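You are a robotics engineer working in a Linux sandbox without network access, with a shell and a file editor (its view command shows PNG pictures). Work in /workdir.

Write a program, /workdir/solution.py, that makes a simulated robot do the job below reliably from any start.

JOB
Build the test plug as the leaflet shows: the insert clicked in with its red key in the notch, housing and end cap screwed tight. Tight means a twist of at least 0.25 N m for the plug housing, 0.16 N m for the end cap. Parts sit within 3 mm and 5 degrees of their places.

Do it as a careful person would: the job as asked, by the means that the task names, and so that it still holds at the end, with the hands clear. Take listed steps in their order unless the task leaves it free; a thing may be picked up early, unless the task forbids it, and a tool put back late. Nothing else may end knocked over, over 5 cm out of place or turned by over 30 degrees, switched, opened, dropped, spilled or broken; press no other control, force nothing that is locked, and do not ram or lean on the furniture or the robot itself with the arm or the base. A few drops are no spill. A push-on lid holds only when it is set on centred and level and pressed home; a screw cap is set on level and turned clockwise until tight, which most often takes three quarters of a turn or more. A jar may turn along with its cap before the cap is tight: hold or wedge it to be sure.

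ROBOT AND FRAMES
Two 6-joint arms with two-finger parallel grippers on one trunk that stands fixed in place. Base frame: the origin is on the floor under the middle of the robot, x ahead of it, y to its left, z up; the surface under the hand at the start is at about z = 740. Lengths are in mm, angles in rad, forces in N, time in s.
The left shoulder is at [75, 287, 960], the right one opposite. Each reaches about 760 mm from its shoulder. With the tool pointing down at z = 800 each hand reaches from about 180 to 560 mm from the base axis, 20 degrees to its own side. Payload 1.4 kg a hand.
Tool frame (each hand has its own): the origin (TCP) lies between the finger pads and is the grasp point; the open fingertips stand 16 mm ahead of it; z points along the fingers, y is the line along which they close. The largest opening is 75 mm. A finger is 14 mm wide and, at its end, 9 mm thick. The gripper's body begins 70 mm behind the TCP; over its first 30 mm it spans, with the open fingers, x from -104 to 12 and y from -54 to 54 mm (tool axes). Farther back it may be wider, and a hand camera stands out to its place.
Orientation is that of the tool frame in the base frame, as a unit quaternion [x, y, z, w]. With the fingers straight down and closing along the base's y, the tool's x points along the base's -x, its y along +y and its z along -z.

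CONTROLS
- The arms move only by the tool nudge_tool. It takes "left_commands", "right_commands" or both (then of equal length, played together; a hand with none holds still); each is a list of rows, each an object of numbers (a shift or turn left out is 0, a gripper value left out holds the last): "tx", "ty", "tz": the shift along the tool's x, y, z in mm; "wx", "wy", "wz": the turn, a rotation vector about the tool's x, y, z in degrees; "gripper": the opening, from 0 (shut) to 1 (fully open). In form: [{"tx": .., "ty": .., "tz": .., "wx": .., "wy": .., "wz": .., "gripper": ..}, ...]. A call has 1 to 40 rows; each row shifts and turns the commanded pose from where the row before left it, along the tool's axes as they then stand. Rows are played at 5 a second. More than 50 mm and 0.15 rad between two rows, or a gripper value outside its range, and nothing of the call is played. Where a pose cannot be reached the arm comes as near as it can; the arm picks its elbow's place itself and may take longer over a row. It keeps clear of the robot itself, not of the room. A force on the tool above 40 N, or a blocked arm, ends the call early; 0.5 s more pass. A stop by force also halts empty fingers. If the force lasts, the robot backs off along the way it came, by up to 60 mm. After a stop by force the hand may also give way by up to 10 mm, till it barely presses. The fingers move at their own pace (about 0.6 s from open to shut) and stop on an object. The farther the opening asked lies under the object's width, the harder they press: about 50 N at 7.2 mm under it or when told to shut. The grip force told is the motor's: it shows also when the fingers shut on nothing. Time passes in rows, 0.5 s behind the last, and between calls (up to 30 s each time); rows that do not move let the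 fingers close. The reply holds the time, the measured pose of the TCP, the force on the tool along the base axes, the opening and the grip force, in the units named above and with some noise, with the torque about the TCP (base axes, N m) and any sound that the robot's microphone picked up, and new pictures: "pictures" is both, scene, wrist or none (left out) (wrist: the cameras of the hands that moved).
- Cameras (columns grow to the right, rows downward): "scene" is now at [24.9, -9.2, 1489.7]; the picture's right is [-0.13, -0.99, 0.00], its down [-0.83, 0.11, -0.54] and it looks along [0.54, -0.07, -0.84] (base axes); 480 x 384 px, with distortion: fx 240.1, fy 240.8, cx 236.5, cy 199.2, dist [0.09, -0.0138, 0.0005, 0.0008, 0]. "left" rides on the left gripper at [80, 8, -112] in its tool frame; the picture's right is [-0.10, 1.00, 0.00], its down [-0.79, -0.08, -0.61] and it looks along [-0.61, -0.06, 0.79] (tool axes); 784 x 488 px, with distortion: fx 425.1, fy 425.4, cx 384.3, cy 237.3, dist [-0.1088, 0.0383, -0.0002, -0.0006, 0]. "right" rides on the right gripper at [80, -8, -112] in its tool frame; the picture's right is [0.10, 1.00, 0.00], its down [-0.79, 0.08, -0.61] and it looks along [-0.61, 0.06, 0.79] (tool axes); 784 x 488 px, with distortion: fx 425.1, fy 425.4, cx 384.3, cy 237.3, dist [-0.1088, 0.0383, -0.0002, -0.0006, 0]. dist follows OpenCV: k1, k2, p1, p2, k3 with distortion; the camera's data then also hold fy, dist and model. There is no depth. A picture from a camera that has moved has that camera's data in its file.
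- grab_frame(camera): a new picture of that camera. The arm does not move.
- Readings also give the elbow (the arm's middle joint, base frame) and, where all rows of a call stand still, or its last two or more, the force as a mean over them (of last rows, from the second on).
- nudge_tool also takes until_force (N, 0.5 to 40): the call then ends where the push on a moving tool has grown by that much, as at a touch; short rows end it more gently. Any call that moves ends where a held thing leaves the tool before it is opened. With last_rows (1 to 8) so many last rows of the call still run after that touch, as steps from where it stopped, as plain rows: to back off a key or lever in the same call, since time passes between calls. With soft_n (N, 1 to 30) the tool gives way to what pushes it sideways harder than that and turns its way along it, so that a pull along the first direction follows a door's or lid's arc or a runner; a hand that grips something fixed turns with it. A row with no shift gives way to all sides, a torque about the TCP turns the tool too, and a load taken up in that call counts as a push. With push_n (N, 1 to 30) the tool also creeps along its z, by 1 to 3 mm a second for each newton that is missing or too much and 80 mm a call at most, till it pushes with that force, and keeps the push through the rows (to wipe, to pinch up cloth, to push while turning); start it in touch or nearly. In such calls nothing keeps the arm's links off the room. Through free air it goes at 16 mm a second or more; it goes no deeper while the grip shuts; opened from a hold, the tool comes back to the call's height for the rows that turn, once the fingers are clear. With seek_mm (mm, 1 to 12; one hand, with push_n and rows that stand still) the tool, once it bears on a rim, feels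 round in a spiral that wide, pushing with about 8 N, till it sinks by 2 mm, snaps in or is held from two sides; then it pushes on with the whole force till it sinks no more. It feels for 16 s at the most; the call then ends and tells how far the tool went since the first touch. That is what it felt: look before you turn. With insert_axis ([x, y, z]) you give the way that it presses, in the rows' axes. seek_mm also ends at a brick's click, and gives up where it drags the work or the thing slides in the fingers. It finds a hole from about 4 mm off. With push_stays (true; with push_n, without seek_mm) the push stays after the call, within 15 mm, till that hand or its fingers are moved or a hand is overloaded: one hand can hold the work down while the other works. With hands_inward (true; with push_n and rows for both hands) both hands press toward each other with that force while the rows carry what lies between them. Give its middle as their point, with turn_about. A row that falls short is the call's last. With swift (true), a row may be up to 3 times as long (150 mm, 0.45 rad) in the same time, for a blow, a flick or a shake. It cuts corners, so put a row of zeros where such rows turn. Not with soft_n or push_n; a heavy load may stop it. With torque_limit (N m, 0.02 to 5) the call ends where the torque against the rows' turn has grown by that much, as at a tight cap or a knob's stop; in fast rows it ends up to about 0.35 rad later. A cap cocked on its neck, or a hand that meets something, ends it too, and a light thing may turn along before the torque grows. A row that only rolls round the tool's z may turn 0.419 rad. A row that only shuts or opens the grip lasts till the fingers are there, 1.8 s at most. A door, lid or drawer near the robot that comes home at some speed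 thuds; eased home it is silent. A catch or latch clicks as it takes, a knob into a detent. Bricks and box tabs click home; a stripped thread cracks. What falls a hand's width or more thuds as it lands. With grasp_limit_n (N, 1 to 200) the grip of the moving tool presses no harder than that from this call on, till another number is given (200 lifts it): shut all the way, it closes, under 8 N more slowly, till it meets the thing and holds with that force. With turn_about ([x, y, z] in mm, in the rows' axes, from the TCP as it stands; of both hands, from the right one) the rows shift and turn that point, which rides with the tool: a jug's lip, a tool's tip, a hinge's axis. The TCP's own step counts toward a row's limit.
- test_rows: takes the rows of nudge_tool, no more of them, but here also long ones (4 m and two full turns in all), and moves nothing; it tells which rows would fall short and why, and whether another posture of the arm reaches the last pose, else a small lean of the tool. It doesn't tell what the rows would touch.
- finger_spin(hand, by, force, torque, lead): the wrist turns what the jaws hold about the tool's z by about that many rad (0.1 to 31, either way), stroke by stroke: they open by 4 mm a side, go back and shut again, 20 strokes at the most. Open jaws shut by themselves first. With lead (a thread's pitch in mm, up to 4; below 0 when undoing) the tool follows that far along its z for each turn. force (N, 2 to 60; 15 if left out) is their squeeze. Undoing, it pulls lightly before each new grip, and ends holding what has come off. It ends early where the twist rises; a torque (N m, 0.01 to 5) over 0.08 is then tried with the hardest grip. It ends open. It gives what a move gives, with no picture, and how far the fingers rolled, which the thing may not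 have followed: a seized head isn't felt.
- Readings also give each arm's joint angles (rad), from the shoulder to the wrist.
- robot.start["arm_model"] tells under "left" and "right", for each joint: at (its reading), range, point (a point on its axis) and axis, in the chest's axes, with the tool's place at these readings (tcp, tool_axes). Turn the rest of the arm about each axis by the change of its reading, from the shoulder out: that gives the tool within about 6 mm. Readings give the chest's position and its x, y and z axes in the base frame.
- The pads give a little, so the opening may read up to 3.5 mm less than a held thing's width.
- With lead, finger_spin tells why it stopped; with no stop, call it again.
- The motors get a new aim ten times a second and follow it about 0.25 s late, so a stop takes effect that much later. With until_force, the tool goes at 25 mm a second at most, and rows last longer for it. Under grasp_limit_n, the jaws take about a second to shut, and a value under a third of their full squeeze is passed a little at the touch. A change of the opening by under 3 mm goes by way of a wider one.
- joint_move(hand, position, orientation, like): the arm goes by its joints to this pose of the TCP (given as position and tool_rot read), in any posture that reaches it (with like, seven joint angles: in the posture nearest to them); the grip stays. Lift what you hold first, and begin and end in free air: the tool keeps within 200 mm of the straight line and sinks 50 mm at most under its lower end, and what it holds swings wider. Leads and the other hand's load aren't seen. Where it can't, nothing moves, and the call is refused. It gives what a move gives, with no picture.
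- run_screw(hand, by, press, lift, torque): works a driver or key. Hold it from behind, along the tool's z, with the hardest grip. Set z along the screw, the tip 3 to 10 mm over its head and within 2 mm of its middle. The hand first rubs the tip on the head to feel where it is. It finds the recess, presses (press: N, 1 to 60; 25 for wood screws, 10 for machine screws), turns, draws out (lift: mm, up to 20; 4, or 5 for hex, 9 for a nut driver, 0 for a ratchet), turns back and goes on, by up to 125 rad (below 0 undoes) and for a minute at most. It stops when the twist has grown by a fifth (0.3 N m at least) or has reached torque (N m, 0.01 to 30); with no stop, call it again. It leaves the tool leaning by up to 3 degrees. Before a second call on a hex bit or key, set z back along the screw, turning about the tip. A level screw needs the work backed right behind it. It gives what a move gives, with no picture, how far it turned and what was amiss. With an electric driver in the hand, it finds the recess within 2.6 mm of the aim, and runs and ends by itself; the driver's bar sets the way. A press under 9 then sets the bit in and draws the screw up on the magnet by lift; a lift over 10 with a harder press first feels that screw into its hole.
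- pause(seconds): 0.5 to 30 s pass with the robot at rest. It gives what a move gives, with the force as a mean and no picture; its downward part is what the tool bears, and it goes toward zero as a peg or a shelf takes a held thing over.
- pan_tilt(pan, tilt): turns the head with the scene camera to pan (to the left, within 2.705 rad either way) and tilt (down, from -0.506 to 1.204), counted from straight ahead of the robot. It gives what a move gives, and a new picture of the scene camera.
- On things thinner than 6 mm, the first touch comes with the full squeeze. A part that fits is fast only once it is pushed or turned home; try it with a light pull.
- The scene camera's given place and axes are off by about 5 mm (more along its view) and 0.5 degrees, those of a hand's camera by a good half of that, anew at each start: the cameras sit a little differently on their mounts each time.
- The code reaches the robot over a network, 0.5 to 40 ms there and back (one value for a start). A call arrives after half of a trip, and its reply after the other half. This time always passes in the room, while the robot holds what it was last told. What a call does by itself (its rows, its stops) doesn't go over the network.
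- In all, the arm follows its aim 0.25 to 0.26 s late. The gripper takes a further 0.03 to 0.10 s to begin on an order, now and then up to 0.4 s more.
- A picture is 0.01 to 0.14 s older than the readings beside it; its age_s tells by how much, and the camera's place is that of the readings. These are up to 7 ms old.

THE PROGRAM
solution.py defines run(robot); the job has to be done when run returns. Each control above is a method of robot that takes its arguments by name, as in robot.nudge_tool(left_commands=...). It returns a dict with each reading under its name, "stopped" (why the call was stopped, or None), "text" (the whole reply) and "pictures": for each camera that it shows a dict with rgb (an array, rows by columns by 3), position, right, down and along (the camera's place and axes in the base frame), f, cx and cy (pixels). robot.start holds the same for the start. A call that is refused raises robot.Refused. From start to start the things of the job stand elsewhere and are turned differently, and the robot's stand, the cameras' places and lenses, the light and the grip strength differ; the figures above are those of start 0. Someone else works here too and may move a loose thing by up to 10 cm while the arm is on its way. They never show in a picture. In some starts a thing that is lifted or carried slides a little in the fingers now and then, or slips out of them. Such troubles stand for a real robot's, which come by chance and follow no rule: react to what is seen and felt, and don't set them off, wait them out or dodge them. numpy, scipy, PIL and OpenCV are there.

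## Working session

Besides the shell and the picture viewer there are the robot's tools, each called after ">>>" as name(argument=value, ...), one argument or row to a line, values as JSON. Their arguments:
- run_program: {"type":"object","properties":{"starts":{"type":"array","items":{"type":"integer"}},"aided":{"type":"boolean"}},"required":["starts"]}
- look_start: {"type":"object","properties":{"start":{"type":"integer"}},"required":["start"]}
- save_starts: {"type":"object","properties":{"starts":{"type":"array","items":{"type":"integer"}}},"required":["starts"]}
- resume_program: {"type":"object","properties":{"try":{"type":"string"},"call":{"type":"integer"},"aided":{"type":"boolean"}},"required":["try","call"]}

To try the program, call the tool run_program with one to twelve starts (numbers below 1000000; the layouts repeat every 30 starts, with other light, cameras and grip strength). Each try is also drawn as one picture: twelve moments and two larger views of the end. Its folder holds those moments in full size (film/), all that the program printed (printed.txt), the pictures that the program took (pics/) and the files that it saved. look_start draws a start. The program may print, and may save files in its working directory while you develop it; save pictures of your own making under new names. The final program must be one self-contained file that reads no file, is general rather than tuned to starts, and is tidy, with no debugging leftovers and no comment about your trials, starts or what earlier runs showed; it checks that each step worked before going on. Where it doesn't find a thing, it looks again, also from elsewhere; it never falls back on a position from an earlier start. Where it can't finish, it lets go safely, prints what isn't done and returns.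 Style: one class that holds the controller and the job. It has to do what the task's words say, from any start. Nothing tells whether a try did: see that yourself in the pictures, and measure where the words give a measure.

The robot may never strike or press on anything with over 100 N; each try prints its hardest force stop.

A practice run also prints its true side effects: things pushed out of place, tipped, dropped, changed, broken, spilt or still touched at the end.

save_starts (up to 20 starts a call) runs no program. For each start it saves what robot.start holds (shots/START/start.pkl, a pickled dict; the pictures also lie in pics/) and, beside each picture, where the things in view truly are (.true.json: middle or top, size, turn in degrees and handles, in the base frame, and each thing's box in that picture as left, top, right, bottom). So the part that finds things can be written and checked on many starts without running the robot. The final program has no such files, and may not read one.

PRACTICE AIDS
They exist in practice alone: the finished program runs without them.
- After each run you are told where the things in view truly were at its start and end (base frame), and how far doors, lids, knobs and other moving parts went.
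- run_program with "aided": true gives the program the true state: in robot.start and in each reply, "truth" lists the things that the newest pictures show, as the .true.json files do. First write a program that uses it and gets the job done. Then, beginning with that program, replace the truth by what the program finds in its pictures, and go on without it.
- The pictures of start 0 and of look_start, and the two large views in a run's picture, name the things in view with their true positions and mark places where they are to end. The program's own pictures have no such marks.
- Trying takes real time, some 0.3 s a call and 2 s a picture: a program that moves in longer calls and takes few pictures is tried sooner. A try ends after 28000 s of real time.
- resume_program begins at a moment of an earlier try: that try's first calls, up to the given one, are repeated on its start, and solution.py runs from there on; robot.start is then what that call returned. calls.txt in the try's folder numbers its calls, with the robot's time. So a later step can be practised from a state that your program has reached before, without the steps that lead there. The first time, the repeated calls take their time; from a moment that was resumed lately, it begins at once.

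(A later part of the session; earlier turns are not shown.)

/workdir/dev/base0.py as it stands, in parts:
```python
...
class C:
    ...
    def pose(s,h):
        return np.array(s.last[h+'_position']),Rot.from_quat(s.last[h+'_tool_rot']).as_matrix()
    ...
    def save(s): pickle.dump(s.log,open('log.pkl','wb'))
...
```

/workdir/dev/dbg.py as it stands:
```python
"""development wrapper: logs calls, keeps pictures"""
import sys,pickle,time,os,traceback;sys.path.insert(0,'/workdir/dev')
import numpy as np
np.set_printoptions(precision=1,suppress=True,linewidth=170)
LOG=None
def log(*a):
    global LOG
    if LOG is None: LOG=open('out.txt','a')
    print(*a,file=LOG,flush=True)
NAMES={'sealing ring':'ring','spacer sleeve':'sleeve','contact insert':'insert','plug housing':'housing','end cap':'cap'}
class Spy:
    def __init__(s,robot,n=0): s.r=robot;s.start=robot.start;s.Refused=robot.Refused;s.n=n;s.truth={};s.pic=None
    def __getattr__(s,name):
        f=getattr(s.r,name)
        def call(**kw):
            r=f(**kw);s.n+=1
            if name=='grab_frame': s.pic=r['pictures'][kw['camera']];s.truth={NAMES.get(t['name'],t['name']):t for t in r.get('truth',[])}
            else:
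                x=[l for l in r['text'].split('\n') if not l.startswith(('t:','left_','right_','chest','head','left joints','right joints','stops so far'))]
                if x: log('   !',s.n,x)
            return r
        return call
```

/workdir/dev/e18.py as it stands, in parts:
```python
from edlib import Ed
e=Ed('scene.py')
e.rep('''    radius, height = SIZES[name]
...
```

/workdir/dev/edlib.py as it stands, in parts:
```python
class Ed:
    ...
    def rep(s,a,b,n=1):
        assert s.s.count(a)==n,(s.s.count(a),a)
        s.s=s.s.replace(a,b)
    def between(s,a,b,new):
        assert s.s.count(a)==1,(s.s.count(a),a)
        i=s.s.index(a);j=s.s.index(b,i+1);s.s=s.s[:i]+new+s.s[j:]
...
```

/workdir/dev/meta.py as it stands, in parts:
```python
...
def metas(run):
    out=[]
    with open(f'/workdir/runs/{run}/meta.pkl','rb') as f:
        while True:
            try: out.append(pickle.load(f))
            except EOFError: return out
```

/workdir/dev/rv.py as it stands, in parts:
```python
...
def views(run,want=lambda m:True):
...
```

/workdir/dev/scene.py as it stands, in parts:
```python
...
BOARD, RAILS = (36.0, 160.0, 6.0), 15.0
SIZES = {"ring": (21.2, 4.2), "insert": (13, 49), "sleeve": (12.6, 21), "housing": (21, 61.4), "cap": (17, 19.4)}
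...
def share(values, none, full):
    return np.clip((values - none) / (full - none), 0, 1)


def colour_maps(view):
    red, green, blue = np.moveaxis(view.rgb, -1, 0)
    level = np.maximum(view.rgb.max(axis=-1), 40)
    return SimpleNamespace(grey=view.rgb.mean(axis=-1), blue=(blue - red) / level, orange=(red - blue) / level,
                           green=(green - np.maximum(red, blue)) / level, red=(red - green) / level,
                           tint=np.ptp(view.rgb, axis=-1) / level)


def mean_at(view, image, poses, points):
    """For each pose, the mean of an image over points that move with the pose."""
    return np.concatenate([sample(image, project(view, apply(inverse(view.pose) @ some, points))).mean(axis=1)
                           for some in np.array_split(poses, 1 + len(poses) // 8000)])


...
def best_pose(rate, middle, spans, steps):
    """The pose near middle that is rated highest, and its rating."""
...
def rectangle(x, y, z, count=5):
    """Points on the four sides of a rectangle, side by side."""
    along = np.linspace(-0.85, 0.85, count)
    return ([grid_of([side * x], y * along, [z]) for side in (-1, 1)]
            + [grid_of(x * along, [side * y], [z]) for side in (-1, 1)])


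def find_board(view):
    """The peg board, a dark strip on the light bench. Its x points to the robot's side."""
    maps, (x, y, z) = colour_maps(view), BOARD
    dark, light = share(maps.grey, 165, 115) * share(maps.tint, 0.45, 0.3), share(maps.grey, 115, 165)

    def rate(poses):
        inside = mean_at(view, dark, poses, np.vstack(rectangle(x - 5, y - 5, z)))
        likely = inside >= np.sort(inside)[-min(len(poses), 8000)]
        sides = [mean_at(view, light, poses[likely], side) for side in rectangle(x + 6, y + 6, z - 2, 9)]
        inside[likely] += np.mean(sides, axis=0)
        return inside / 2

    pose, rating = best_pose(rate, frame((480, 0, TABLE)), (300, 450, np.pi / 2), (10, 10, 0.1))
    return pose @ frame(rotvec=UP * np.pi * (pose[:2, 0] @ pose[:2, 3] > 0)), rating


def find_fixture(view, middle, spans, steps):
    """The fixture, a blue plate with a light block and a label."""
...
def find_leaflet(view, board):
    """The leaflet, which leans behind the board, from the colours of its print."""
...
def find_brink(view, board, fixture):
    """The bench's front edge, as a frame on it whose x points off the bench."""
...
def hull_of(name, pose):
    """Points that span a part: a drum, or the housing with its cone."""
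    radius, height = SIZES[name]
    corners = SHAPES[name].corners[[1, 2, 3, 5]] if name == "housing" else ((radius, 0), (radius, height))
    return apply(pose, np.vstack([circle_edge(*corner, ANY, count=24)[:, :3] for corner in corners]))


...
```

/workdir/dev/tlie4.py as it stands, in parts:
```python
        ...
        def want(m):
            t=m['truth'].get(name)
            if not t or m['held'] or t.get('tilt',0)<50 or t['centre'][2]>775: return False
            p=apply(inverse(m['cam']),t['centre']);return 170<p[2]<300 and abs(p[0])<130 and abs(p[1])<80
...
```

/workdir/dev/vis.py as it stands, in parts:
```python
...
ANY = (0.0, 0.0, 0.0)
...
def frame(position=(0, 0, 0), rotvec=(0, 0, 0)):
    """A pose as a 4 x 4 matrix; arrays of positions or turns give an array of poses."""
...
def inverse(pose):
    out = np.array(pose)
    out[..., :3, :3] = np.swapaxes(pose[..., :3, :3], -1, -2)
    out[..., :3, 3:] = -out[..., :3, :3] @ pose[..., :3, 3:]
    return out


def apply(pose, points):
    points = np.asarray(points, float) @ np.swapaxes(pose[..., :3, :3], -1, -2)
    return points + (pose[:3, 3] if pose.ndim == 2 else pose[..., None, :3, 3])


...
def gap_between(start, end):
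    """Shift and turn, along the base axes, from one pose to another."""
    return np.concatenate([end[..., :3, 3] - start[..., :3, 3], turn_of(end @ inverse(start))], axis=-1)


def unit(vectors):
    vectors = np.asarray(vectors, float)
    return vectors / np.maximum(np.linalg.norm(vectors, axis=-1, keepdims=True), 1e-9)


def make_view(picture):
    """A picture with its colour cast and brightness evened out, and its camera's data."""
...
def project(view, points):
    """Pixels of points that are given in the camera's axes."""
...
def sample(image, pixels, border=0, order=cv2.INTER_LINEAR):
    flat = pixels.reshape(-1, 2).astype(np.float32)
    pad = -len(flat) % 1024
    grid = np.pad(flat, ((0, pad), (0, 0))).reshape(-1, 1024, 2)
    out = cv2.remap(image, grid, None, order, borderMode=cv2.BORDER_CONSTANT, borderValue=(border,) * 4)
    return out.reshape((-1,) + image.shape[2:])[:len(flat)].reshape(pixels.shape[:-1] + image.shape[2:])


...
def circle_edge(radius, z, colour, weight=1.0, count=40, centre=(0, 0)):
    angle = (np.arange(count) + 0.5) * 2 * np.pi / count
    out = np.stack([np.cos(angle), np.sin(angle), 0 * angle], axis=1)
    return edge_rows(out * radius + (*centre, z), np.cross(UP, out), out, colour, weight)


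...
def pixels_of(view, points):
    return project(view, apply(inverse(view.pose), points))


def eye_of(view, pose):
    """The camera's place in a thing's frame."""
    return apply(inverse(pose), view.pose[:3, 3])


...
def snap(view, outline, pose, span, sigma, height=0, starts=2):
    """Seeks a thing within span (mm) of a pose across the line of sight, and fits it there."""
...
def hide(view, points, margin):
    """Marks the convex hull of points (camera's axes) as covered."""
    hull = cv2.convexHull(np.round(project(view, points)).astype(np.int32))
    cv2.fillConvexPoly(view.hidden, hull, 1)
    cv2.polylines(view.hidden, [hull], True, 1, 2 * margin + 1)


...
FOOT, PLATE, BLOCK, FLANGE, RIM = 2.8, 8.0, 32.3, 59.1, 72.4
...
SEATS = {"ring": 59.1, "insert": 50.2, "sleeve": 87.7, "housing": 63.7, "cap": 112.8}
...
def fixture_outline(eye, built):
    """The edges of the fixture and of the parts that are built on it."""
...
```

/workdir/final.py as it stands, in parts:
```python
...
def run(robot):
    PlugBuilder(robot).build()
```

View /workdir/view/a.png

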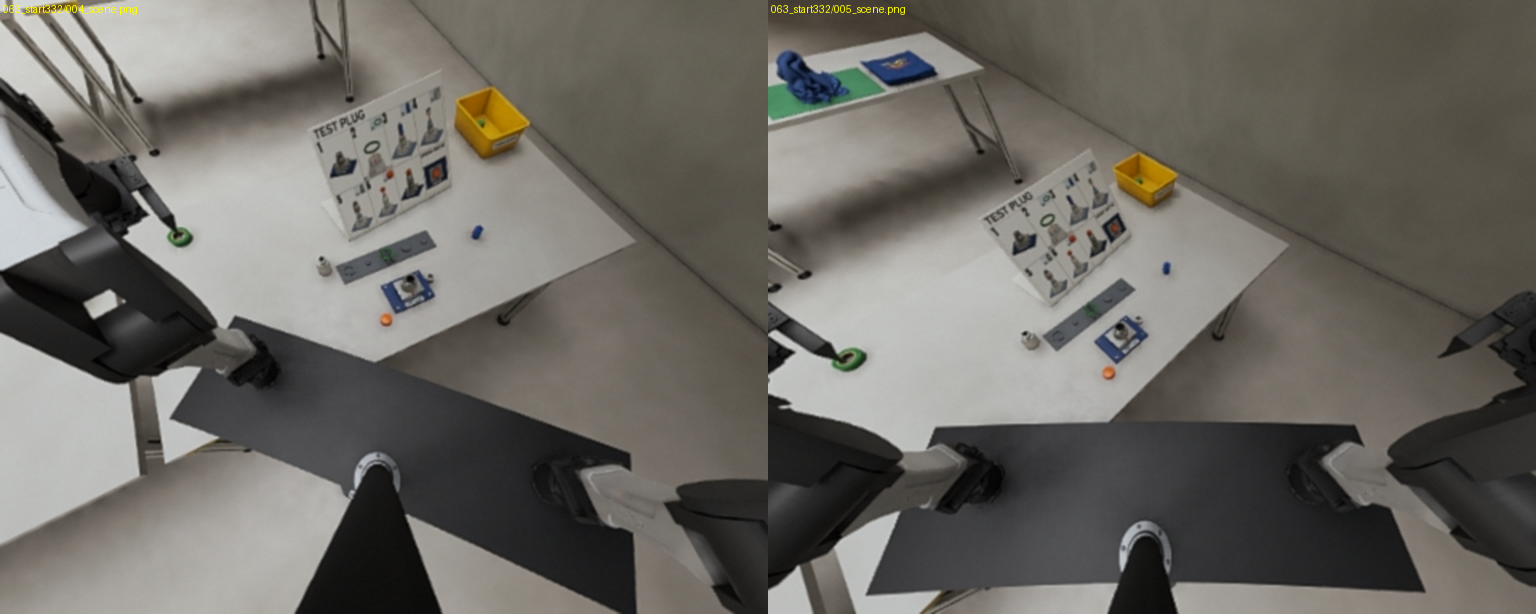

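```bash
cd /workdir; nproc; cat dev/data.py; cat > dev/tbench.py <<'E'
"""bench recognition over the first parked head picture of every run"""
import sys,glob,json,pickle,os,re
from ctl import *
from PIL import Image
from multiprocessing import Pool
S=pickle.load(open('/workdir/dev/scenes.pkl','rb'))
def load(j):
    d=json.load(open(j));d['rgb']=np.array(Image.open(j[:-5]+'.png').convert('RGB'));return make_view(d)
def firsts():
    out={}
    for d in sorted(glob.glob('/workdir/runs/*_start*')):
        s=int(d.split('start')[-1])
        if int(os.path.basename(d)[:3])<44: continue
        js=[j for j in sorted(glob.glob(d+'/pics/*_scene.json')) if not j.endswith('000_scene.json')]
        if js and int(os.path.basename(js[0])[:3])<8: out[s]=js[0]
    return out
def err(p,q,sym=2*np.pi):
    g=gap_between(q,p);return np.hypot(*g[:2]),abs((g[5]+sym/2)%sym-sym/2)
def one(a):
    s,j=a;cv2.setNumThreads(1);view=load(j);B,F,L,K=S[s%30][:4]
    board, br = find_board(view)
    fixture, fr = find_fixture(view, board @ frame((190, 0, FOOT)), (130, 260, np.pi), (8, 8, 0.13))
    leaflet, lr = find_leaflet(view, board)
    brink,kr=find_brink(view,board,fixture)
    x,y,z=BOARD;g=colour_maps(view).grey
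    i=mean_at(view,g,B[None],np.vstack(rectangle(x-10,y-10,z)))[0];o=np.median([mean_at(view,g,B[None],r)[0] for r in rectangle(x+14,y+14,z)])
    return (s,br,*err(board,B),fr,*err(fixture,F,np.pi),lr,*err(leaflet,L),kr,apply(inverse(brink),fixture[:3,3])[0],i,o)
if __name__=='__main__':
    A=sorted(firsts().items())
    with Pool(os.cpu_count()) as p: R=np.array(p.map(one,A))
    np.set_printoptions(precision=2,suppress=True,linewidth=200)
    print(len(R),'start br be bturn fr fe fturn lr le lturn kr kx in out')
    print(np.percentile(R,[0,2,10,50,90,98,100],axis=0))
    for c,sg in ((1,1),(2,-1),(4,1),(5,-1),(7,1),(8,-1),(10,1)): print(c);print(R[np.argsort(sg*R[:,c])[:4]])
    np.save('/workdir/dev/tbench.npy',R)
E
python3 -c "
import pickle;S=pickle.load(open('/workdir/dev/scenes.pkl','rb'));print(type(S),len(S),type(S[0]),len(S[0]))"; time python3 dev/tbench.py
```

```text
2
import sys,pickle,glob,json;sys.path.insert(0,'/workdir/dev')
from arm import *
np.set_printoptions(precision=2,suppress=True,linewidth=150)
NAMES={'sealing ring':'ring','spacer sleeve':'sleeve','contact insert':'insert','plug housing':'housing','end cap':'cap','peg board':'board','leaflet':'leaflet'}
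def scene(s):
    d=pickle.load(open(glob.glob(f'/workdir/runs/0[23]*_start{30+s}/scene.pkl')[0],'rb'));T={}
    L=list(d['start'].get('truth',[]))+list(d['scene'].get('truth',[]))
    for f in glob.glob(f'/workdir/shots/{s}/pics/*.true.json'): L+=json.load(open(f))['things']
    for t in L:
        if t['name'] in NAMES: T[NAMES[t['name']]]=t
    return d['scene']['pictures']['scene'],T,d
<class 'dict'> 30 <class 'tuple'> 4
116 start br be bturn fr fe fturn lr le lturn kr kx in out
[[  97.      0.64    1.07    0.      0.67    1.42    0.      0.11    0.24    0.      0.1  -222.11   76.62  153.65]
 [ 100.3     0.8     1.9     0.      0.84    2.11    0.      0.31    1.69    0.      0.38 -151.99   88.58  163.77]
 [ 110.5     0.85    4.68    0.      0.87    3.73    0.      0.41    4.16    0.      0.41 -150.97   91.04  178.51]
 [ 223.5     0.96   11.65    0.01    0.92    9.97    0.02    0.56   12.53    0.01    0.52 -149.04  106.77  196.66]
 [ 323.5     0.99   20.1     0.02    0.96   18.13    0.04    0.66   22.97    0.02    0.59 -146.9   139.75  210.95]
 [ 332.7     0.99   30.05    0.04    0.97   23.49    0.06    0.69   31.98    0.04    0.62 -145.67  153.49  224.75]
 [ 335.      1.    436.17    1.51    0.98  510.75    0.79    0.71  744.15    1.74    0.64  -74.41  165.97  264.76]]
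1
[[ 332.      0.64  436.17    1.51    0.67  510.75    0.79    0.26  744.15    1.74    0.1   -74.41  149.81  199.43]
 [ 152.      0.67  237.04    0.83    0.72   16.53    0.07    0.11  192.27    1.66    0.62 -222.11  152.84  264.76]
 [ 303.      0.8    14.35    0.02    0.96   10.26    0.04    0.6    17.34    0.02    0.41 -149.7    87.88  163.58]
 [ 301.      0.82   16.76    0.      0.88   17.33    0.01    0.66   21.16    0.01    0.39 -146.72  136.19  180.48]]
2
[[ 332.      0.64  436.17    1.51    0.67  510.75    0.79    0.26  744.15    1.74    0.1   -74.41  149.81  199.43]
 [ 152.      0.67  237.04    0.83    0.72   16.53    0.07    0.11  192.27    1.66    0.62 -222.11  152.84  264.76]
 [ 157.      0.98   31.76    0.      0.93   27.76    0.03    0.63   32.75    0.      0.52 -151.    147.2   156.21]
 [ 110.      0.92   26.07    0.01    0.88   23.54    0.03    0.6    30.18    0.      0.54 -148.01  138.33  193.73]]
4
[[ 332.      0.64  436.17    1.51    0.67  510.75    0.79    0.26  744.15    1.74    0.1   -74.41  149.81  199.43]
 [ 152.      0.67  237.04    0.83    0.72   16.53    0.07    0.11  192.27    1.66    0.62 -222.11  152.84  264.76]
 [ 100.      0.94    9.03    0.01    0.84    9.12    0.02    0.43    8.1     0.      0.48 -146.82  104.91  203.99]
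 [ 170.      0.94   21.6     0.01    0.85   18.06    0.02    0.57   24.81    0.02    0.53 -151.6   132.91  153.65]]
5
[[ 332.      0.64  436.17    1.51    0.67  510.75    0.79    0.26  744.15    1.74    0.1   -74.41  149.81  199.43]
 [ 157.      0.98   31.76    0.      0.93   27.76    0.03    0.63   32.75    0.      0.52 -151.    147.2   156.21]
 [ 110.      0.92   26.07    0.01    0.88   23.54    0.03    0.6    30.18    0.      0.54 -148.01  138.33  193.73]
 [ 335.      0.95   25.59    0.01    0.92   23.37    0.02    0.48   28.91    0.02    0.51 -145.67  141.22  164.22]]
7
[[ 152.      0.67  237.04    0.83    0.72   16.53    0.07    0.11  192.27    1.66    0.62 -222.11  152.84  264.76]
 [ 332.      0.64  436.17    1.51    0.67  510.75    0.79    0.26  744.15    1.74    0.1   -74.41  149.81  199.43]
 [ 143.      0.93   11.      0.01    0.87   12.09    0.01    0.3     7.37    0.01    0.56 -147.33  109.45  197.57]
 [ 187.      0.86    5.56    0.      0.86    6.35    0.      0.33    0.24    0.01    0.52 -146.66  109.67  212.51]]
8
[[ 332.      0.64  436.17    1.51    0.67  510.75    0.79    0.26  744.15    1.74    0.1   -74.41  149.81  199.43]
 [ 152.      0.67  237.04    0.83    0.72   16.53    0.07    0.11  192.27    1.66    0.62 -222.11  152.84  264.76]
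 [ 157.      0.98   31.76    0.      0.93   27.76    0.03    0.63   32.75    0.      0.52 -151.    147.2   156.21]
 [ 110.      0.92   26.07    0.01    0.88   23.54    0.03    0.6    30.18    0.      0.54 -148.01  138.33  193.73]]
10
[[ 332.      0.64  436.17    1.51    0.67  510.75    0.79    0.26  744.15    1.74    0.1   -74.41  149.81  199.43]
 [ 147.      0.92   15.69    0.01    0.96   14.58    0.01    0.66   11.45    0.01    0.37 -148.03  101.45  166.22]
 [ 304.      0.97    5.19    0.03    0.91    7.65    0.02    0.64    3.16    0.03    0.37 -150.98   98.53  199.9 ]
 [ 301.      0.82   16.76    0.      0.88   17.33    0.01    0.66   21.16    0.01    0.39 -146.72  136.19  180.48]]
real	1m47.198s
user	3m18.288s
sys	0m8.511s
```

```bash
cd /workdir/dev; cp scene.py scene_v8.py; cp ctl.py ctl_v9.py; cat edlib.py; cat > e21.py <<'E'
from edlib import *
e=Ed('scene.py')
e.rep('''    """The peg board, a dark strip on the light bench. Its x points to the robot's side."""
    maps, (x, y, z) = colour_maps(view), BOARD
    dark, light = share(maps.grey, 165, 115) * share(maps.tint, 0.45, 0.3), share(maps.grey, 115, 165)
''','''    """The peg board, a strip that is darker than the bench round it. Its x points to the robot's side."""
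    maps, (x, y, z) = colour_maps(view), BOARD
    disc = cv2.getStructuringElement(cv2.MORPH_ELLIPSE, (2 * int(view.focal[0] / 14) + 1,) * 2)
    around = cv2.morphologyEx(cv2.GaussianBlur(maps.grey, (0, 0), 1.5), cv2.MORPH_CLOSE, disc)
    shade = share(maps.grey / np.maximum(around, 1), 0.92, 0.75)
    dark, light = shade * share(maps.tint, 0.45, 0.3), (1 - shade) * share(maps.grey, 90, 130)
''')
e.save()
E
python3 e21.py; cd ..; sed -i 's/int(os.path.basename(js\[0\])\[:3\])<8/int(os.path.basename(js[0])[:3])<12/' dev/tbench.py; time python3 dev/tbench.py
```

```text
class Ed:
    def __init__(s,name): s.p='/workdir/dev/'+name;s.s=open(s.p).read()
    def rep(s,a,b,n=1):
        assert s.s.count(a)==n,(s.s.count(a),a)
        s.s=s.s.replace(a,b)
    def between(s,a,b,new):
        assert s.s.count(a)==1,(s.s.count(a),a)
        i=s.s.index(a);j=s.s.index(b,i+1);s.s=s.s[:i]+new+s.s[j:]
    def save(s): open(s.p,'w').write(s.s)
116 start br be bturn fr fe fturn lr le lturn kr kx in out
[[  97.      0.72    1.81    0.      0.72    1.58    0.      0.15    0.7     0.      0.26 -156.62   76.62  153.65]
 [ 100.3     0.78    2.49    0.      0.85    1.91    0.      0.28    1.9     0.      0.38 -152.     88.58  163.77]
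 [ 110.5     0.84    5.01    0.      0.87    3.75    0.      0.4     4.13    0.      0.41 -150.95   91.04  178.51]
 [ 223.5     0.95   11.44    0.01    0.92    9.96    0.01    0.56   12.48    0.01    0.52 -149.08  106.77  196.66]
 [ 323.5     0.98   20.17    0.02    0.96   18.01    0.04    0.66   23.17    0.02    0.59 -146.72  139.75  210.95]
 [ 332.7     0.99   30.42    0.03    0.97   23.65    0.05    0.69   32.28    0.04    0.62 -145.66  153.49  224.75]
 [ 335.      1.    374.97    0.04    0.98  362.11    0.22    0.71  324.33    0.37    0.64 -145.1   165.97  264.76]]
1
[[ 303.      0.72  374.97    0.03    0.72  362.11    0.22    0.15  324.33    0.19    0.26 -156.62   87.88  163.58]
 [ 153.      0.77   12.75    0.02    0.95   10.91    0.02    0.58   16.66    0.02    0.41 -147.67  110.76  186.74]
 [ 333.      0.78    5.61    0.      0.96    2.82    0.03    0.59    5.25    0.01    0.41 -150.23   98.22  189.83]
 [ 243.      0.79  151.55    0.01    0.96   15.06    0.03    0.25   47.96    0.37    0.42 -150.29  126.98  185.81]]
2
[[ 303.      0.72  374.97    0.03    0.72  362.11    0.22    0.15  324.33    0.19    0.26 -156.62   87.88  163.58]
 [ 243.      0.79  151.55    0.01    0.96   15.06    0.03    0.25   47.96    0.37    0.42 -150.29  126.98  185.81]
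 [ 157.      0.93   31.76    0.01    0.93   28.49    0.03    0.63   32.97    0.      0.52 -151.33  147.2   156.21]
 [ 110.      0.92   27.3     0.01    0.88   23.84    0.05    0.6    30.68    0.      0.54 -148.63  138.33  193.73]]
4
[[ 303.      0.72  374.97    0.03    0.72  362.11    0.22    0.15  324.33    0.19    0.26 -156.62   87.88  163.58]
 [ 100.      0.95    8.43    0.      0.84    9.65    0.01    0.43    8.43    0.01    0.47 -148.1   104.91  203.99]
 [ 328.      0.95   10.05    0.02    0.85    8.62    0.      0.45    8.36    0.01    0.62 -148.34  108.02  210.72]
 [ 230.      0.92   18.99    0.02    0.85   18.78    0.01    0.51   18.57    0.02    0.51 -147.9   133.6   167.16]]
5
[[ 303.      0.72  374.97    0.03    0.72  362.11    0.22    0.15  324.33    0.19    0.26 -156.62   87.88  163.58]
 [ 157.      0.93   31.76    0.01    0.93   28.49    0.03    0.63   32.97    0.      0.52 -151.33  147.2   156.21]
 [ 110.      0.92   27.3     0.01    0.88   23.84    0.05    0.6    30.68    0.      0.54 -148.63  138.33  193.73]
 [ 335.      0.96   24.72    0.01    0.92   23.2     0.02    0.48   29.83    0.03    0.51 -146.    141.22  164.22]]
7
[[ 303.      0.72  374.97    0.03    0.72  362.11    0.22    0.15  324.33    0.19    0.26 -156.62   87.88  163.58]
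 [ 243.      0.79  151.55    0.01    0.96   15.06    0.03    0.25   47.96    0.37    0.42 -150.29  126.98  185.81]
 [ 152.      0.95   12.5     0.      0.91    9.09    0.04    0.28   17.41    0.      0.53 -149.67  152.84  264.76]
 [ 143.      0.96   11.      0.02    0.87   11.92    0.01    0.3     7.42    0.01    0.56 -146.34  109.45  197.57]]
8
[[ 303.      0.72  374.97    0.03    0.72  362.11    0.22    0.15  324.33    0.19    0.26 -156.62   87.88  163.58]
 [ 243.      0.79  151.55    0.01    0.96   15.06    0.03    0.25   47.96    0.37    0.42 -150.29  126.98  185.81]
 [ 157.      0.93   31.76    0.01    0.93   28.49    0.03    0.63   32.97    0.      0.52 -151.33  147.2   156.21]
 [ 110.      0.92   27.3     0.01    0.88   23.84    0.05    0.6    30.68    0.      0.54 -148.63  138.33  193.73]]
10
[[ 303.      0.72  374.97    0.03    0.72  362.11    0.22    0.15  324.33    0.19    0.26 -156.62   87.88  163.58]
 [ 147.      0.91   14.6     0.02    0.96   14.48    0.01    0.66   11.94    0.01    0.37 -148.9   101.45  166.22]
 [ 304.      0.95    4.14    0.04    0.91    7.77    0.02    0.64    3.65    0.02    0.37 -150.92   98.53  199.9 ]
 [ 327.      0.92    9.78    0.02    0.88   10.03    0.02    0.51    8.84    0.      0.39 -147.77   98.74  200.91]]
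real	2m6.244s
user	3m51.132s
sys	0m9.368s
```

```bash
cd /workdir/dev; cp scene_v8.py scene.py; cat > e21.py <<'E'
from edlib import *
e=Ed('scene.py')
e.between('def mean_at(','def poses_round','''def values_at(view, image, poses, points):
    """For each pose, the values of an image at points that move with the pose."""
    return np.concatenate([sample(image, project(view, apply(inverse(view.pose) @ some, points)))
                           for some in np.array_split(poses, 1 + len(poses) // 8000)])


def mean_at(view, image, poses, points):
    return values_at(view, image, poses, points).mean(axis=1)


''')
e.between('    """The peg board, a dark strip','    pose, rating = best_pose(rate, frame((480','''    """The peg board, a grey strip that is darker than the bench all round it. Its x points to the robot's side."""
    maps, (x, y, z) = colour_maps(view), BOARD
    level, plain = np.log(maps.grey + 10), share(maps.tint, 0.45, 0.3)

    def contrast(poses, margin, count):
        inside = values_at(view, level, poses, np.vstack(rectangle(x - margin, y - margin, z, count)))
        outside = values_at(view, level, poses, np.vstack(rectangle(x + margin, y + margin, z - 2, count)))
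        return share(outside - inside, 0.05, 0.25).mean(axis=1)

    def rate(poses):
        rating = contrast(poses, 13, 2) / 4
        likely = rating >= np.sort(rating)[-min(len(poses), 8000)]
        rating[likely] += (2 * contrast(poses[likely], 5, 9)
                           + mean_at(view, plain, poses[likely], np.vstack(rectangle(x - 12, y - 12, z)))) / 4
        return rating

''')
e.save()
E
python3 e21.py; cd ..;  time python3 dev/tbench.py; rm -f view/a.png; python3 dev/mont.py 059_start303 4 5 -c 2 -s 1.6
```

```text
116 start br be bturn fr fe fturn lr le lturn kr kx in out
[[  97.      0.9     1.11    0.      0.84    0.63    0.      0.28    0.61    0.      0.37 -152.11   76.62  153.65]
 [ 100.3     0.92    1.47    0.      0.85    1.83    0.      0.33    2.11    0.      0.39 -151.62   88.58  163.77]
 [ 110.5     0.96    3.37    0.      0.87    4.16    0.      0.41    4.2     0.      0.4  -151.01   91.04  178.51]
 [ 223.5     1.     11.12    0.01    0.92    9.77    0.02    0.56   12.12    0.01    0.52 -148.97  106.77  196.66]
 [ 323.5     1.     21.59    0.03    0.96   17.63    0.03    0.66   22.44    0.02    0.58 -146.86  139.75  210.95]
 [ 332.7     1.     28.38    0.04    0.97   23.08    0.04    0.69   28.58    0.03    0.62 -146.23  153.49  224.75]
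 [ 335.      1.     30.8     0.04    0.98   28.17    0.07    0.71   32.81    0.04    0.64 -144.75  165.97  264.76]]
1
[[ 311.      0.9     8.95    0.01    0.91    4.2     0.04    0.55    4.72    0.      0.5  -146.5    89.62  174.04]
 [ 101.      0.9     5.29    0.01    0.87    6.27    0.03    0.47    3.46    0.      0.52 -149.62  104.78  188.87]
 [ 333.      0.91    1.44    0.02    0.96    2.34    0.02    0.59    5.99    0.      0.4  -150.05   98.22  189.83]
 [ 161.      0.92   19.2     0.01    0.91   16.19    0.03    0.44   23.01    0.02    0.55 -151.51  123.32  179.35]]
2
[[ 157.      1.     30.8     0.01    0.93   28.17    0.03    0.63   32.81    0.      0.52 -151.    147.2   156.21]
 [ 335.      1.     29.56    0.01    0.92   22.17    0.03    0.48   29.55    0.03    0.51 -146.67  141.22  164.22]
 [ 210.      1.     29.42    0.01    0.88   23.09    0.03    0.4    25.37    0.01    0.59 -149.26  165.97  175.45]
 [ 110.      1.     25.96    0.02    0.88   24.01    0.04    0.6    29.82    0.01    0.53 -148.51  138.33  193.73]]
4
[[ 100.      1.      9.82    0.02    0.84    9.14    0.02    0.43    7.86    0.      0.47 -147.66  104.91  203.99]
 [ 230.      1.     20.51    0.03    0.85   18.83    0.04    0.51   18.45    0.01    0.51 -148.2   133.6   167.16]
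 [ 170.      1.     20.78    0.      0.85   17.64    0.03    0.57   24.66    0.01    0.53 -150.75  132.91  153.65]
 [ 328.      1.     14.28    0.01    0.85    9.95    0.      0.45    8.73    0.      0.62 -149.45  108.02  210.72]]
5
[[ 157.      1.     30.8     0.01    0.93   28.17    0.03    0.63   32.81    0.      0.52 -151.    147.2   156.21]
 [ 110.      1.     25.96    0.02    0.88   24.01    0.04    0.6    29.82    0.01    0.53 -148.51  138.33  193.73]
 [ 210.      1.     29.42    0.01    0.88   23.09    0.03    0.4    25.37    0.01    0.59 -149.26  165.97  175.45]
 [ 140.      1.     21.95    0.01    0.86   23.06    0.03    0.5    24.35    0.      0.53 -147.85  145.47  198.06]]
7
[[ 152.      1.     12.74    0.01    0.91    8.69    0.03    0.28   16.99    0.      0.53 -148.97  152.84  264.76]
 [ 143.      0.99   14.92    0.02    0.87   12.09    0.01    0.3     7.36    0.01    0.57 -146.31  109.45  197.57]
 [ 187.      1.      1.57    0.      0.86    5.65    0.03    0.33    0.61    0.01    0.51 -146.31  109.67  212.51]
 [ 104.      1.     22.35    0.02    0.88   13.84    0.02    0.34   16.56    0.01    0.61 -149.26  142.85  207.84]]
8
[[ 157.      1.     30.8     0.01    0.93   28.17    0.03    0.63   32.81    0.      0.52 -151.    147.2   156.21]
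 [ 110.      1.     25.96    0.02    0.88   24.01    0.04    0.6    29.82    0.01    0.53 -148.51  138.33  193.73]
 [ 335.      1.     29.56    0.01    0.92   22.17    0.03    0.48   29.55    0.03    0.51 -146.67  141.22  164.22]
 [ 302.      0.99   10.82    0.01    0.95    9.36    0.01    0.45   26.31    0.      0.52 -152.01  106.62  193.97]]
10
[[ 304.      1.      7.36    0.03    0.91    7.28    0.02    0.64    3.48    0.03    0.37 -151.33   98.53  199.9 ]
 [ 147.      0.97   16.27    0.01    0.96   14.33    0.02    0.66   11.89    0.01    0.38 -147.69  101.45  166.22]
 [ 331.      0.99    7.74    0.01    0.95    6.83    0.      0.59    7.22    0.      0.39 -149.34   89.37  181.21]
 [ 301.      0.94   18.97    0.01    0.88   17.37    0.01    0.66   20.38    0.      0.39 -146.91  136.19  180.48]]
real	1m49.919s
user	3m24.669s
sys	0m10.215s
```

View /workdir/view/a.png

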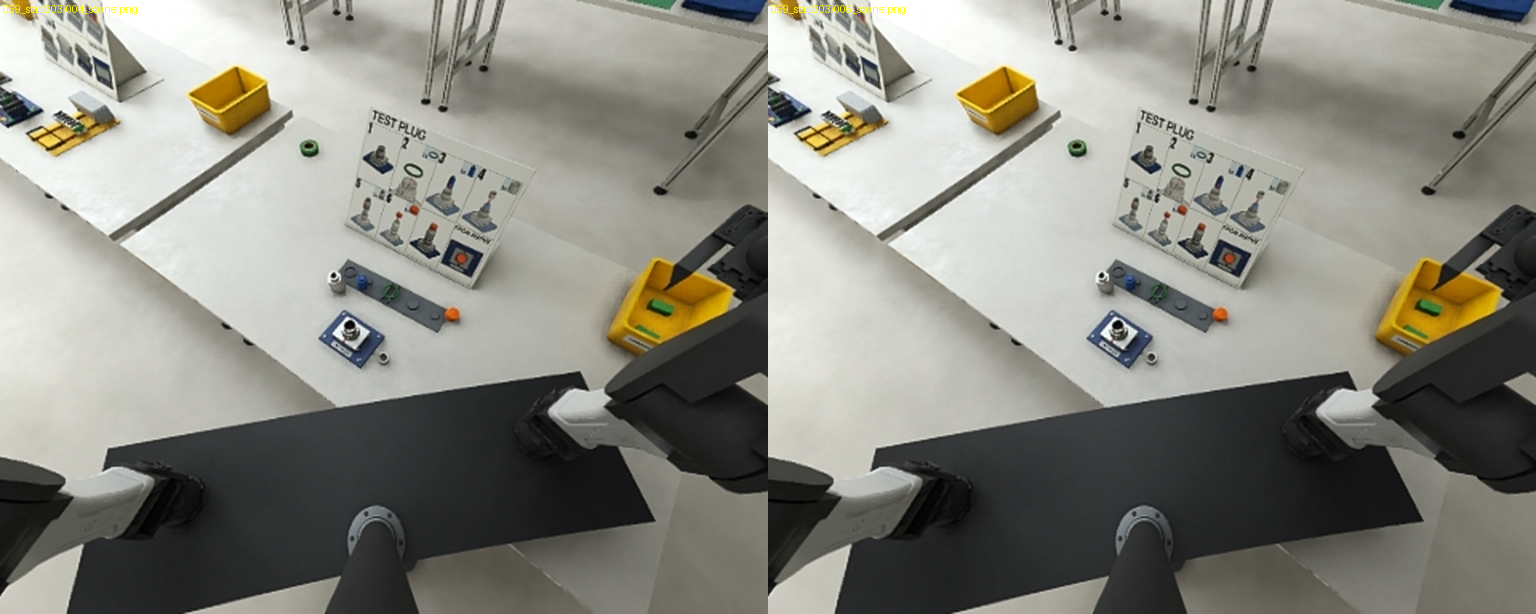

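```bash
cd /workdir/dev; python3 - <<'E'
import sys;sys.path.insert(0,'.')
from edlib import *
e=Ed('scene.py')
e.rep('''        rating[likely] += (2 * contrast(poses[likely], 5, 9)
                           + mean_at(view, plain, poses[likely], np.vstack(rectangle(x - 12, y - 12, z)))) / 4
''','''        rating[likely] += (contrast(poses[likely], 6, 7) + contrast(poses[likely], 1.5, 9)
                           + mean_at(view, plain, poses[likely], np.vstack(rectangle(x - 12, y - 12, z)))) / 4
''')
e.save()
e=Ed('tbench.py')
e.rep("[0],i,o)","[0],i,o,*apply(inverse(board),fixture[:3,3])[:2],np.degrees(np.arctan2(board[1,0],board[0,0])))")
e.rep("    np.save(","""    D=np.vstack([R[R[:,0]%30==l][:,-3:]-np.median(R[R[:,0]%30==l][:,-3:],axis=0) for l in range(30) if (R[:,0]%30==l).sum()>2])
    print('spread',np.percentile(np.abs(D),[50,90,97,100],axis=0))
    np.save(""")
e.rep("((1,1),(2,-1),(4,1),(5,-1),(7,1),(8,-1),(10,1))","((1,1),(4,1),(7,1))")
e.save()
E
cd ..; python3 dev/tbench.py; cp dev/scene.py /tmp/scene_new.py; cp dev/scene_v8.py dev/scene.py; python3 dev/tbench.py | tail -4; cp /tmp/scene_new.py dev/scene.py
```

```text
116 start br be bturn fr fe fturn lr le lturn kr kx in out
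[[  97.      0.82    1.65    0.      0.84    1.42    0.      0.28    0.73    0.      0.37 -152.25   76.62  153.65  105.95 -104.13 -135.67]
 [ 100.3     0.83    2.74    0.      0.85    1.87    0.      0.33    1.81    0.      0.38 -151.89   88.58  163.77  109.25 -100.44 -135.04]
 [ 110.5     0.87    4.95    0.      0.87    3.85    0.      0.41    4.11    0.      0.41 -151.     91.04  178.51  127.33  -34.71  128.83]
 [ 223.5     0.92   11.7     0.01    0.92   10.04    0.02    0.56   12.4     0.01    0.52 -149.    106.77  196.66  140.08   -1.31  134.56]
 [ 323.5     0.95   19.95    0.02    0.96   17.75    0.03    0.66   22.28    0.02    0.59 -146.86  139.75  210.95  165.05   26.73  139.02]
 [ 332.7     0.96   25.08    0.03    0.97   23.21    0.05    0.69   28.86    0.03    0.62 -146.08  153.49  224.75  182.92   43.74  140.93]
 [ 335.      0.97   29.91    0.03    0.98   28.03    0.06    0.71   32.25    0.04    0.63 -144.56  165.97  264.76  186.43   44.43  141.57]]
1
[[ 161.      0.82   16.78    0.01    0.91   16.28    0.04    0.44   22.98    0.02    0.55 -150.48  123.32  179.35  108.66  -50.18  130.74]
 [ 333.      0.83    5.36    0.02    0.96    2.67    0.02    0.59    5.66    0.      0.4  -150.15   98.22  189.83  163.05  -14.72  139.02]
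 [ 103.      0.83   20.31    0.02    0.95   12.69    0.03    0.64   22.13    0.04    0.52 -147.18  130.27  175.84  123.09   28.87  135.84]
 [ 311.      0.84    5.41    0.      0.91    4.57    0.03    0.55    5.05    0.01    0.5  -146.25   89.62  174.04  105.95  -49.58  131.38]]
4
[[ 100.      0.9     9.19    0.01    0.84    9.34    0.02    0.43    8.17    0.      0.48 -147.52  104.91  203.99  150.55    0.39  137.75]
 [ 170.      0.92   21.08    0.01    0.85   18.19    0.      0.57   24.58    0.02    0.52 -151.46  132.91  153.65  113.41   10.82  130.74]
 [ 230.      0.91   18.31    0.      0.85   18.83    0.01    0.51   18.62    0.01    0.52 -147.85  133.6   167.16  110.75   11.4   130.11]
 [ 328.      0.9     9.33    0.01    0.85   10.19    0.01    0.45    8.9     0.01    0.61 -149.84  108.02  210.72  185.75   40.23  130.74]]
7
[[ 152.      0.92   12.74    0.      0.91    9.16    0.04    0.28   17.11    0.      0.53 -149.    152.84  264.76  140.89    1.33 -135.04]
 [ 143.      0.89   13.77    0.02    0.87   11.7     0.01    0.3     7.36    0.01    0.57 -146.63  109.45  197.57  138.22    2.22  134.56]
 [ 187.      0.89    6.51    0.      0.86    5.69    0.03    0.33    0.74    0.01    0.52 -146.01  109.67  212.51  138.18    0.52  135.2 ]
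 [ 104.      0.9    17.03    0.01    0.88   14.2     0.04    0.34   16.21    0.01    0.61 -149.65  142.85  207.84  159.44   21.27  128.83]]
spread [[0.79 0.88 0.32]
 [2.6  2.54 0.64]
 [3.58 3.13 1.27]
 [4.96 3.56 1.91]]
spread [[  0.87   0.86   0.16]
 [  2.61   2.58   0.64]
 [  4.11   3.28   1.27]
 [164.43 123.61 311.62]]
```

```bash
cd /workdir/dev; cat rv.py meta.py; cat full.py; grep -n "^SEATS" -B2 -A6 vis.py; grep -n "def hide(" -A14 vis.py;  grep -n "def circle_edge" -A14 vis.py; grep -n "def eye_of" -A5 vis.py
```

```text
"""load the wrist views of a run, with meta"""
import json,glob
from meta import *
from ctl import *
from PIL import Image
np.set_printoptions(precision=1,suppress=True,linewidth=170)
def views(run,want=lambda m:True):
    M=metas(run);out=[]
    for h in HANDS:
        mm=[m for m in M if m['h']==h];js=sorted(glob.glob(f'/workdir/runs/{run}/pics/*_{h}.json'),key=lambda j:int(j.split('/')[-1].split('_')[0]))
        js=[j for j in js if not j.endswith('.true.json')][1:]
        for m,j in zip(mm,js):
            if want(m):
                d=json.load(open(j));d['rgb']=np.array(Image.open(j[:-5]+'.png').convert('RGB'))
                v=make_view(d);v.pose=m['cam'].copy();hide_gripper(v,m['mount'],m['w']);m['tool']=m['cam']@inverse(m['mount']);out.append((m,v))
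    return sorted(out,key=lambda p:p[0]['n'])
import pickle
def metas(run):
    out=[]
    with open(f'/workdir/runs/{run}/meta.pkl','rb') as f:
        while True:
            try: out.append(pickle.load(f))
            except EOFError: return out
from dbg import *
from ctl import *
from shape import draw
np.set_printoptions(precision=1,suppress=True,linewidth=170)
def lean(P): return np.degrees(P[:2,2])
class Dev(PlugBuilder):
    last=None;line_='';seen={}
    def trace(s,tag,view,x,outline=None):
        n=s.robot.n
        if view is not None:
            if view.rgb is not s.last: s.last=view.rgb;s.im=None
            if outline: fits=[(x.pose,outline)];s.line_+=' f%.2f/%.2f'%(x.score,x.share)
            else:
                fits=[(r.pose,outline_of(k)) for k,r in x.items()]
                if tag=='held': s.line_+=''.join(' h%.2f/%.2f'%(r.score,r.share) for r in x.values())
                else:
                    log(n,tag,s.hand[0],*['%s %.2f/%.2f %s %s'%(k[0],r.score,r.share,r.pose[:3,3],lean(r.pose)) for k,r in x.items()],s.line_);s.line_=''
            for P,ol in fits: s.im=draw(view,P,ol(apply(inverse(P),view.pose[:3,3])),s.im,2)
            if s.im is not None: cv2.imwrite('ov%03d.jpg'%n,s.im[::-1,::-1,::-1],[cv2.IMWRITE_JPEG_QUALITY,80])
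        elif tag=='measure':
            log(n,'   at',x[:3,3],lean(x),'spin %.1f'%np.degrees(bearing(x[:3,0])) if s.held and s.held.name=='insert' else '',s.line_,'G',s.held.pose[:3,3] if s.held else '');s.line_=''
        elif tag=='survey':
            name,views,r=x;t=s.robot.truth.get(name) or s.seen.get(name);P=inverse(s.bench.fixture)@r.pose
            log(n,'survey',name,'m %.2f s %.2f/%.2f'%(r.merit,r.score,r.share),'rel',P[:3,3],'mid',middle_of(name,r.pose),'tilt %.0f'%np.degrees(np.arccos(np.clip(P[2,2],-1,1))),'TRUE',t and (t['centre'],t['tilt']),s.line_);s.line_=''
            pickle.dump(dict(name=name,views=[dict(vars(v),rgb=v.rgb.astype(np.float16)) for v in views],fixture=s.bench.fixture,built=s.built_but(name),truth=t,pose=r.pose),open('sv%03d.pkl'%n,'wb'))
            ims=[]
            for v in views:
                im=draw(v,r.pose,outline_of(name)(eye_of(v,r.pose)),None,1);u=pixels_of(v,apply(s.bench.fixture,50*UP)).astype(int)
                ims.append(np.pad(im,((200,200),(200,200),(0,0)))[u[1]+30:u[1]+370,u[0]+20:u[0]+380][::-1,::-1,::-1])
            cv2.imwrite('sv%03d.jpg'%n,np.hstack(ims))
        elif tag=='plan': log(n,tag,x[0],'%.1f'%x[1],x[2],'az %.0f tilt %.0f'%x[3:5],'' if x[5] is None else ('PUT',x[5][:3,3]))
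        else: log(n,tag,*(np.round(a,2).tolist() if isinstance(a,(float,np.floating,list)) else a for a in (x if isinstance(x,tuple) else (x,))))
    def look(s,hand):
        v=super().look(hand);arm=s.arms[hand];s.seen=dict(s.seen,**s.robot.truth)
        with open('meta.pkl','ab') as f: pickle.dump(dict(n=s.robot.n,h=hand,cam=v.pose,mount=arm.mount,w=s.opening(hand),held=s.held and dict(vars(s.held)),fixture=s.bench.fixture,built=dict(s.built),truth=s.robot.truth,known=dict(s.known)),f)
        return v
    def keep(s,tag):
        d={k:v for k,v in vars(s).items() if k not in('robot','last','im','reading')};pickle.dump((s.robot.n,d),open(f'state_{tag}.pkl','wb'))
    def survey(s,name):
        s.seen={};return super().survey(name)
    def install(s):
        name=s.todo[0]
        log('==',name,'call',s.robot.n,'t %.0f'%s.reading['t'],'setbacks',s.setbacks)
        if not s.setbacks: s.keep(name)
        super().install()
    def screw(s,name):
        s.keep(name+'_screw');log('== screw call',s.robot.n,'t %.0f'%s.reading['t']);super().screw(name)
def run(robot):
    t=time.time();b=Dev(Spy(robot))
    try: b.build()
    except Exception: log(traceback.format_exc());print('CRASH')
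    log('END t %.0f real %.0f'%(b.reading['t'],time.time()-t))
def resumed(robot,run_dir,tag):
    n,d=pickle.load(open(f'/workdir/runs/{run_dir}/state_{tag}.pkl','rb'));b=Dev.__new__(Dev);vars(b).update(d);b.robot=Spy(robot,n);b.reading=robot.start;return b
403-                         (-1, 19.4, ANY, 0), (-1, 15, ANY, 0), (13.3, 15, ANY, 0)], ORANGE),
404-}
405:SEATS = {"ring": 59.1, "insert": 50.2, "sleeve": 87.7, "housing": 63.7, "cap": 112.8}
406-
407-
408-def ring_outline(eye):
409-    """The ring's section is a square with round corners."""
410-    middle = circle_edge(19.2, 2.0, GREEN)
411-    across = unit(np.cross(middle[:, 3:6], eye - middle[:, :3]))
376:def hide(view, points, margin):
377-    """Marks the convex hull of points (camera's axes) as covered."""
378-    hull = cv2.convexHull(np.round(project(view, points)).astype(np.int32))
379-    cv2.fillConvexPoly(view.hidden, hull, 1)
380-    cv2.polylines(view.hidden, [hull], True, 1, 2 * margin + 1)
381-
382-
383-def hide_gripper(view, mount, opening):
384-    for side in (-1, 1):
385-        for points in ([FINGER_TIP, FINGER_HEEL, FINGER_NAIL, FINGER_KNEE, FINGER_ROOT],
386-                       [FINGER_KNEE, FINGER_ROOT, (8, 25, -53), (8, 25, -70), (-60, 0, -60), (6, 0, -70)]):
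387-            hide(view, apply(inverse(mount), finger_points(points, side, opening)), 2)
388-    hide(view, apply(inverse(mount), grid_of((9, -40), (-62, 62), (-59, -72))), 2)
389-
390-
121:def circle_edge(radius, z, colour, weight=1.0, count=40, centre=(0, 0)):
122-    angle = (np.arange(count) + 0.5) * 2 * np.pi / count
123-    out = np.stack([np.cos(angle), np.sin(angle), 0 * angle], axis=1)
124-    return edge_rows(out * radius + (*centre, z), np.cross(UP, out), out, colour, weight)
125-
126-
127-def flank_edge(eye, low, high, colour, weight=1.0):
128-    """The two sides of a cone between (radius, z) pairs, as seen from the eye."""
129-    slope = (high[0] - low[0]) / (high[1] - low[1])
130-    cosine = (low[0] + slope * (eye[2] - low[1])) / max(np.hypot(eye[0], eye[1]), 1e-6)
131-    if abs(cosine) > 0.95:
132-        return np.empty((0, 13))
133-    sides = []
134-    for sign in (-1, 1):
135-        angle = np.arctan2(eye[1], eye[0]) + sign * np.arccos(cosine)
156:def eye_of(view, pose):
157-    """The camera's place in a thing's frame."""
158-    return apply(inverse(pose), view.pose[:3, 3])
159-
160-
161-def on_picture(view, pose, rows):
```

```bash
cd /workdir/dev; cat > tbare.py <<'E'
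from raw import *
import os
from multiprocessing import Pool
def bareness(view, fixture):
    eye = eye_of(view, fixture)
    wall = np.vstack([circle_edge(SIZES["sleeve"][0], SEATS["sleeve"] + z, ANY)[:, :3] for z in (2, 3.5, 5)])
    pixels = pixels_of(view, apply(fixture, wall[wall[:, :2] @ unit(eye[:2]) > 10]))
    free = sample(np.float32(view.hidden), pixels, 1) == 0
    b=sample(colour_maps(view).blue, pixels)
    return free.mean(), (b[free]>0.25).mean() if free.any() else -1, np.median(b[free]) if free.any() else -1,np.degrees(np.arctan2(eye[2]-90,np.hypot(*eye[:2])))
def one(run):
    cv2.setNumThreads(1);out=[]
    M=metas(run);want=set()
    for name in ('housing','sleeve'):
        for m in M:
            if m['held'] and m['held']['name']==name:
                p=inverse(m['fixture'])@m['cam']@inverse(m['mount'])@m['held']['pose']
                if np.hypot(*p[:2,3])<15: want.add(m['n']);break
    for m,v in views(run,lambda m:m['n'] in want):
        name=m['held']['name'];hide(v,hull_of(name,inverse(m['mount'])@m['held']['pose']),3)
        r=snap(v,lambda eye:fixture_outline(eye,m['built']),m['fixture'],14,(12,12,12,.05,.05,.05),RIM,3)
        out.append((int(run[:3]),int(run.split('start')[1]),m['n'],name=='sleeve',r.score,*bareness(v,r.pose)))
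    return out
if __name__=='__main__':
    runs=[os.path.basename(d) for d in sorted(glob.glob('/workdir/runs/0[56]*')) if os.path.exists(d+'/meta.pkl')]
    with Pool(2) as p: R=np.array(sum(p.map(one,runs),[]))
    np.set_printoptions(precision=2,suppress=True,linewidth=200)
    for k in (0,1):
        A=R[R[:,3]==k];print(k,len(A));print(np.percentile(A[:,4:],[0,2,10,50,90,98,100],axis=0));print(A[np.argsort(A[:,6]*(2*k-1))[:5]])
E
time python3 tbare.py
```

```text
0 65
[[ 0.67  0.29  0.   -0.15 43.55]
 [ 0.69  0.68  0.   -0.14 43.73]
 [ 0.71  0.98  0.   -0.12 48.43]
 [ 0.78  1.    0.   -0.06 66.09]
 [ 0.84  1.    0.    0.01 68.12]
 [ 0.86  1.    0.06  0.04 73.06]
 [ 0.87  1.    0.08  0.05 77.11]]
[[ 60.   229.   138.     0.     0.83   1.     0.08  -0.03  66.67]
 [ 58.   187.   147.     0.     0.8    1.     0.08  -0.06  65.88]
 [ 50.   114.   463.     0.     0.79   1.     0.    -0.02  65.94]
 [ 52.   128.   136.     0.     0.67   1.     0.    -0.14  52.52]
 [ 52.   144.   171.     0.     0.7    1.     0.    -0.12  66.98]]
1 65
[[ 0.69  0.96  0.83  0.52 39.17]
 [ 0.7   1.    0.89  0.55 40.42]
 [ 0.74  1.    0.94  0.68 43.12]
 [ 0.82  1.    1.    0.77 63.83]
 [ 0.85  1.    1.    0.85 72.38]
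 [ 0.87  1.    1.    0.87 75.9 ]
 [ 0.88  1.    1.    0.88 76.81]]
[[ 52.   128.   106.     1.     0.79   1.     0.83   0.65  76.81]
 [ 54.   158.   167.     1.     0.82   1.     0.89   0.71  72.46]
 [ 61.   244.    95.     1.     0.81   1.     0.89   0.53  74.95]
 [ 61.   241.    84.     1.     0.82   1.     0.89   0.7   74.78]
 [ 54.   159.   110.     1.     0.84   1.     0.92   0.72  63.97]]
real	1m18.296s
user	2m24.573s
sys	0m6.454s
```

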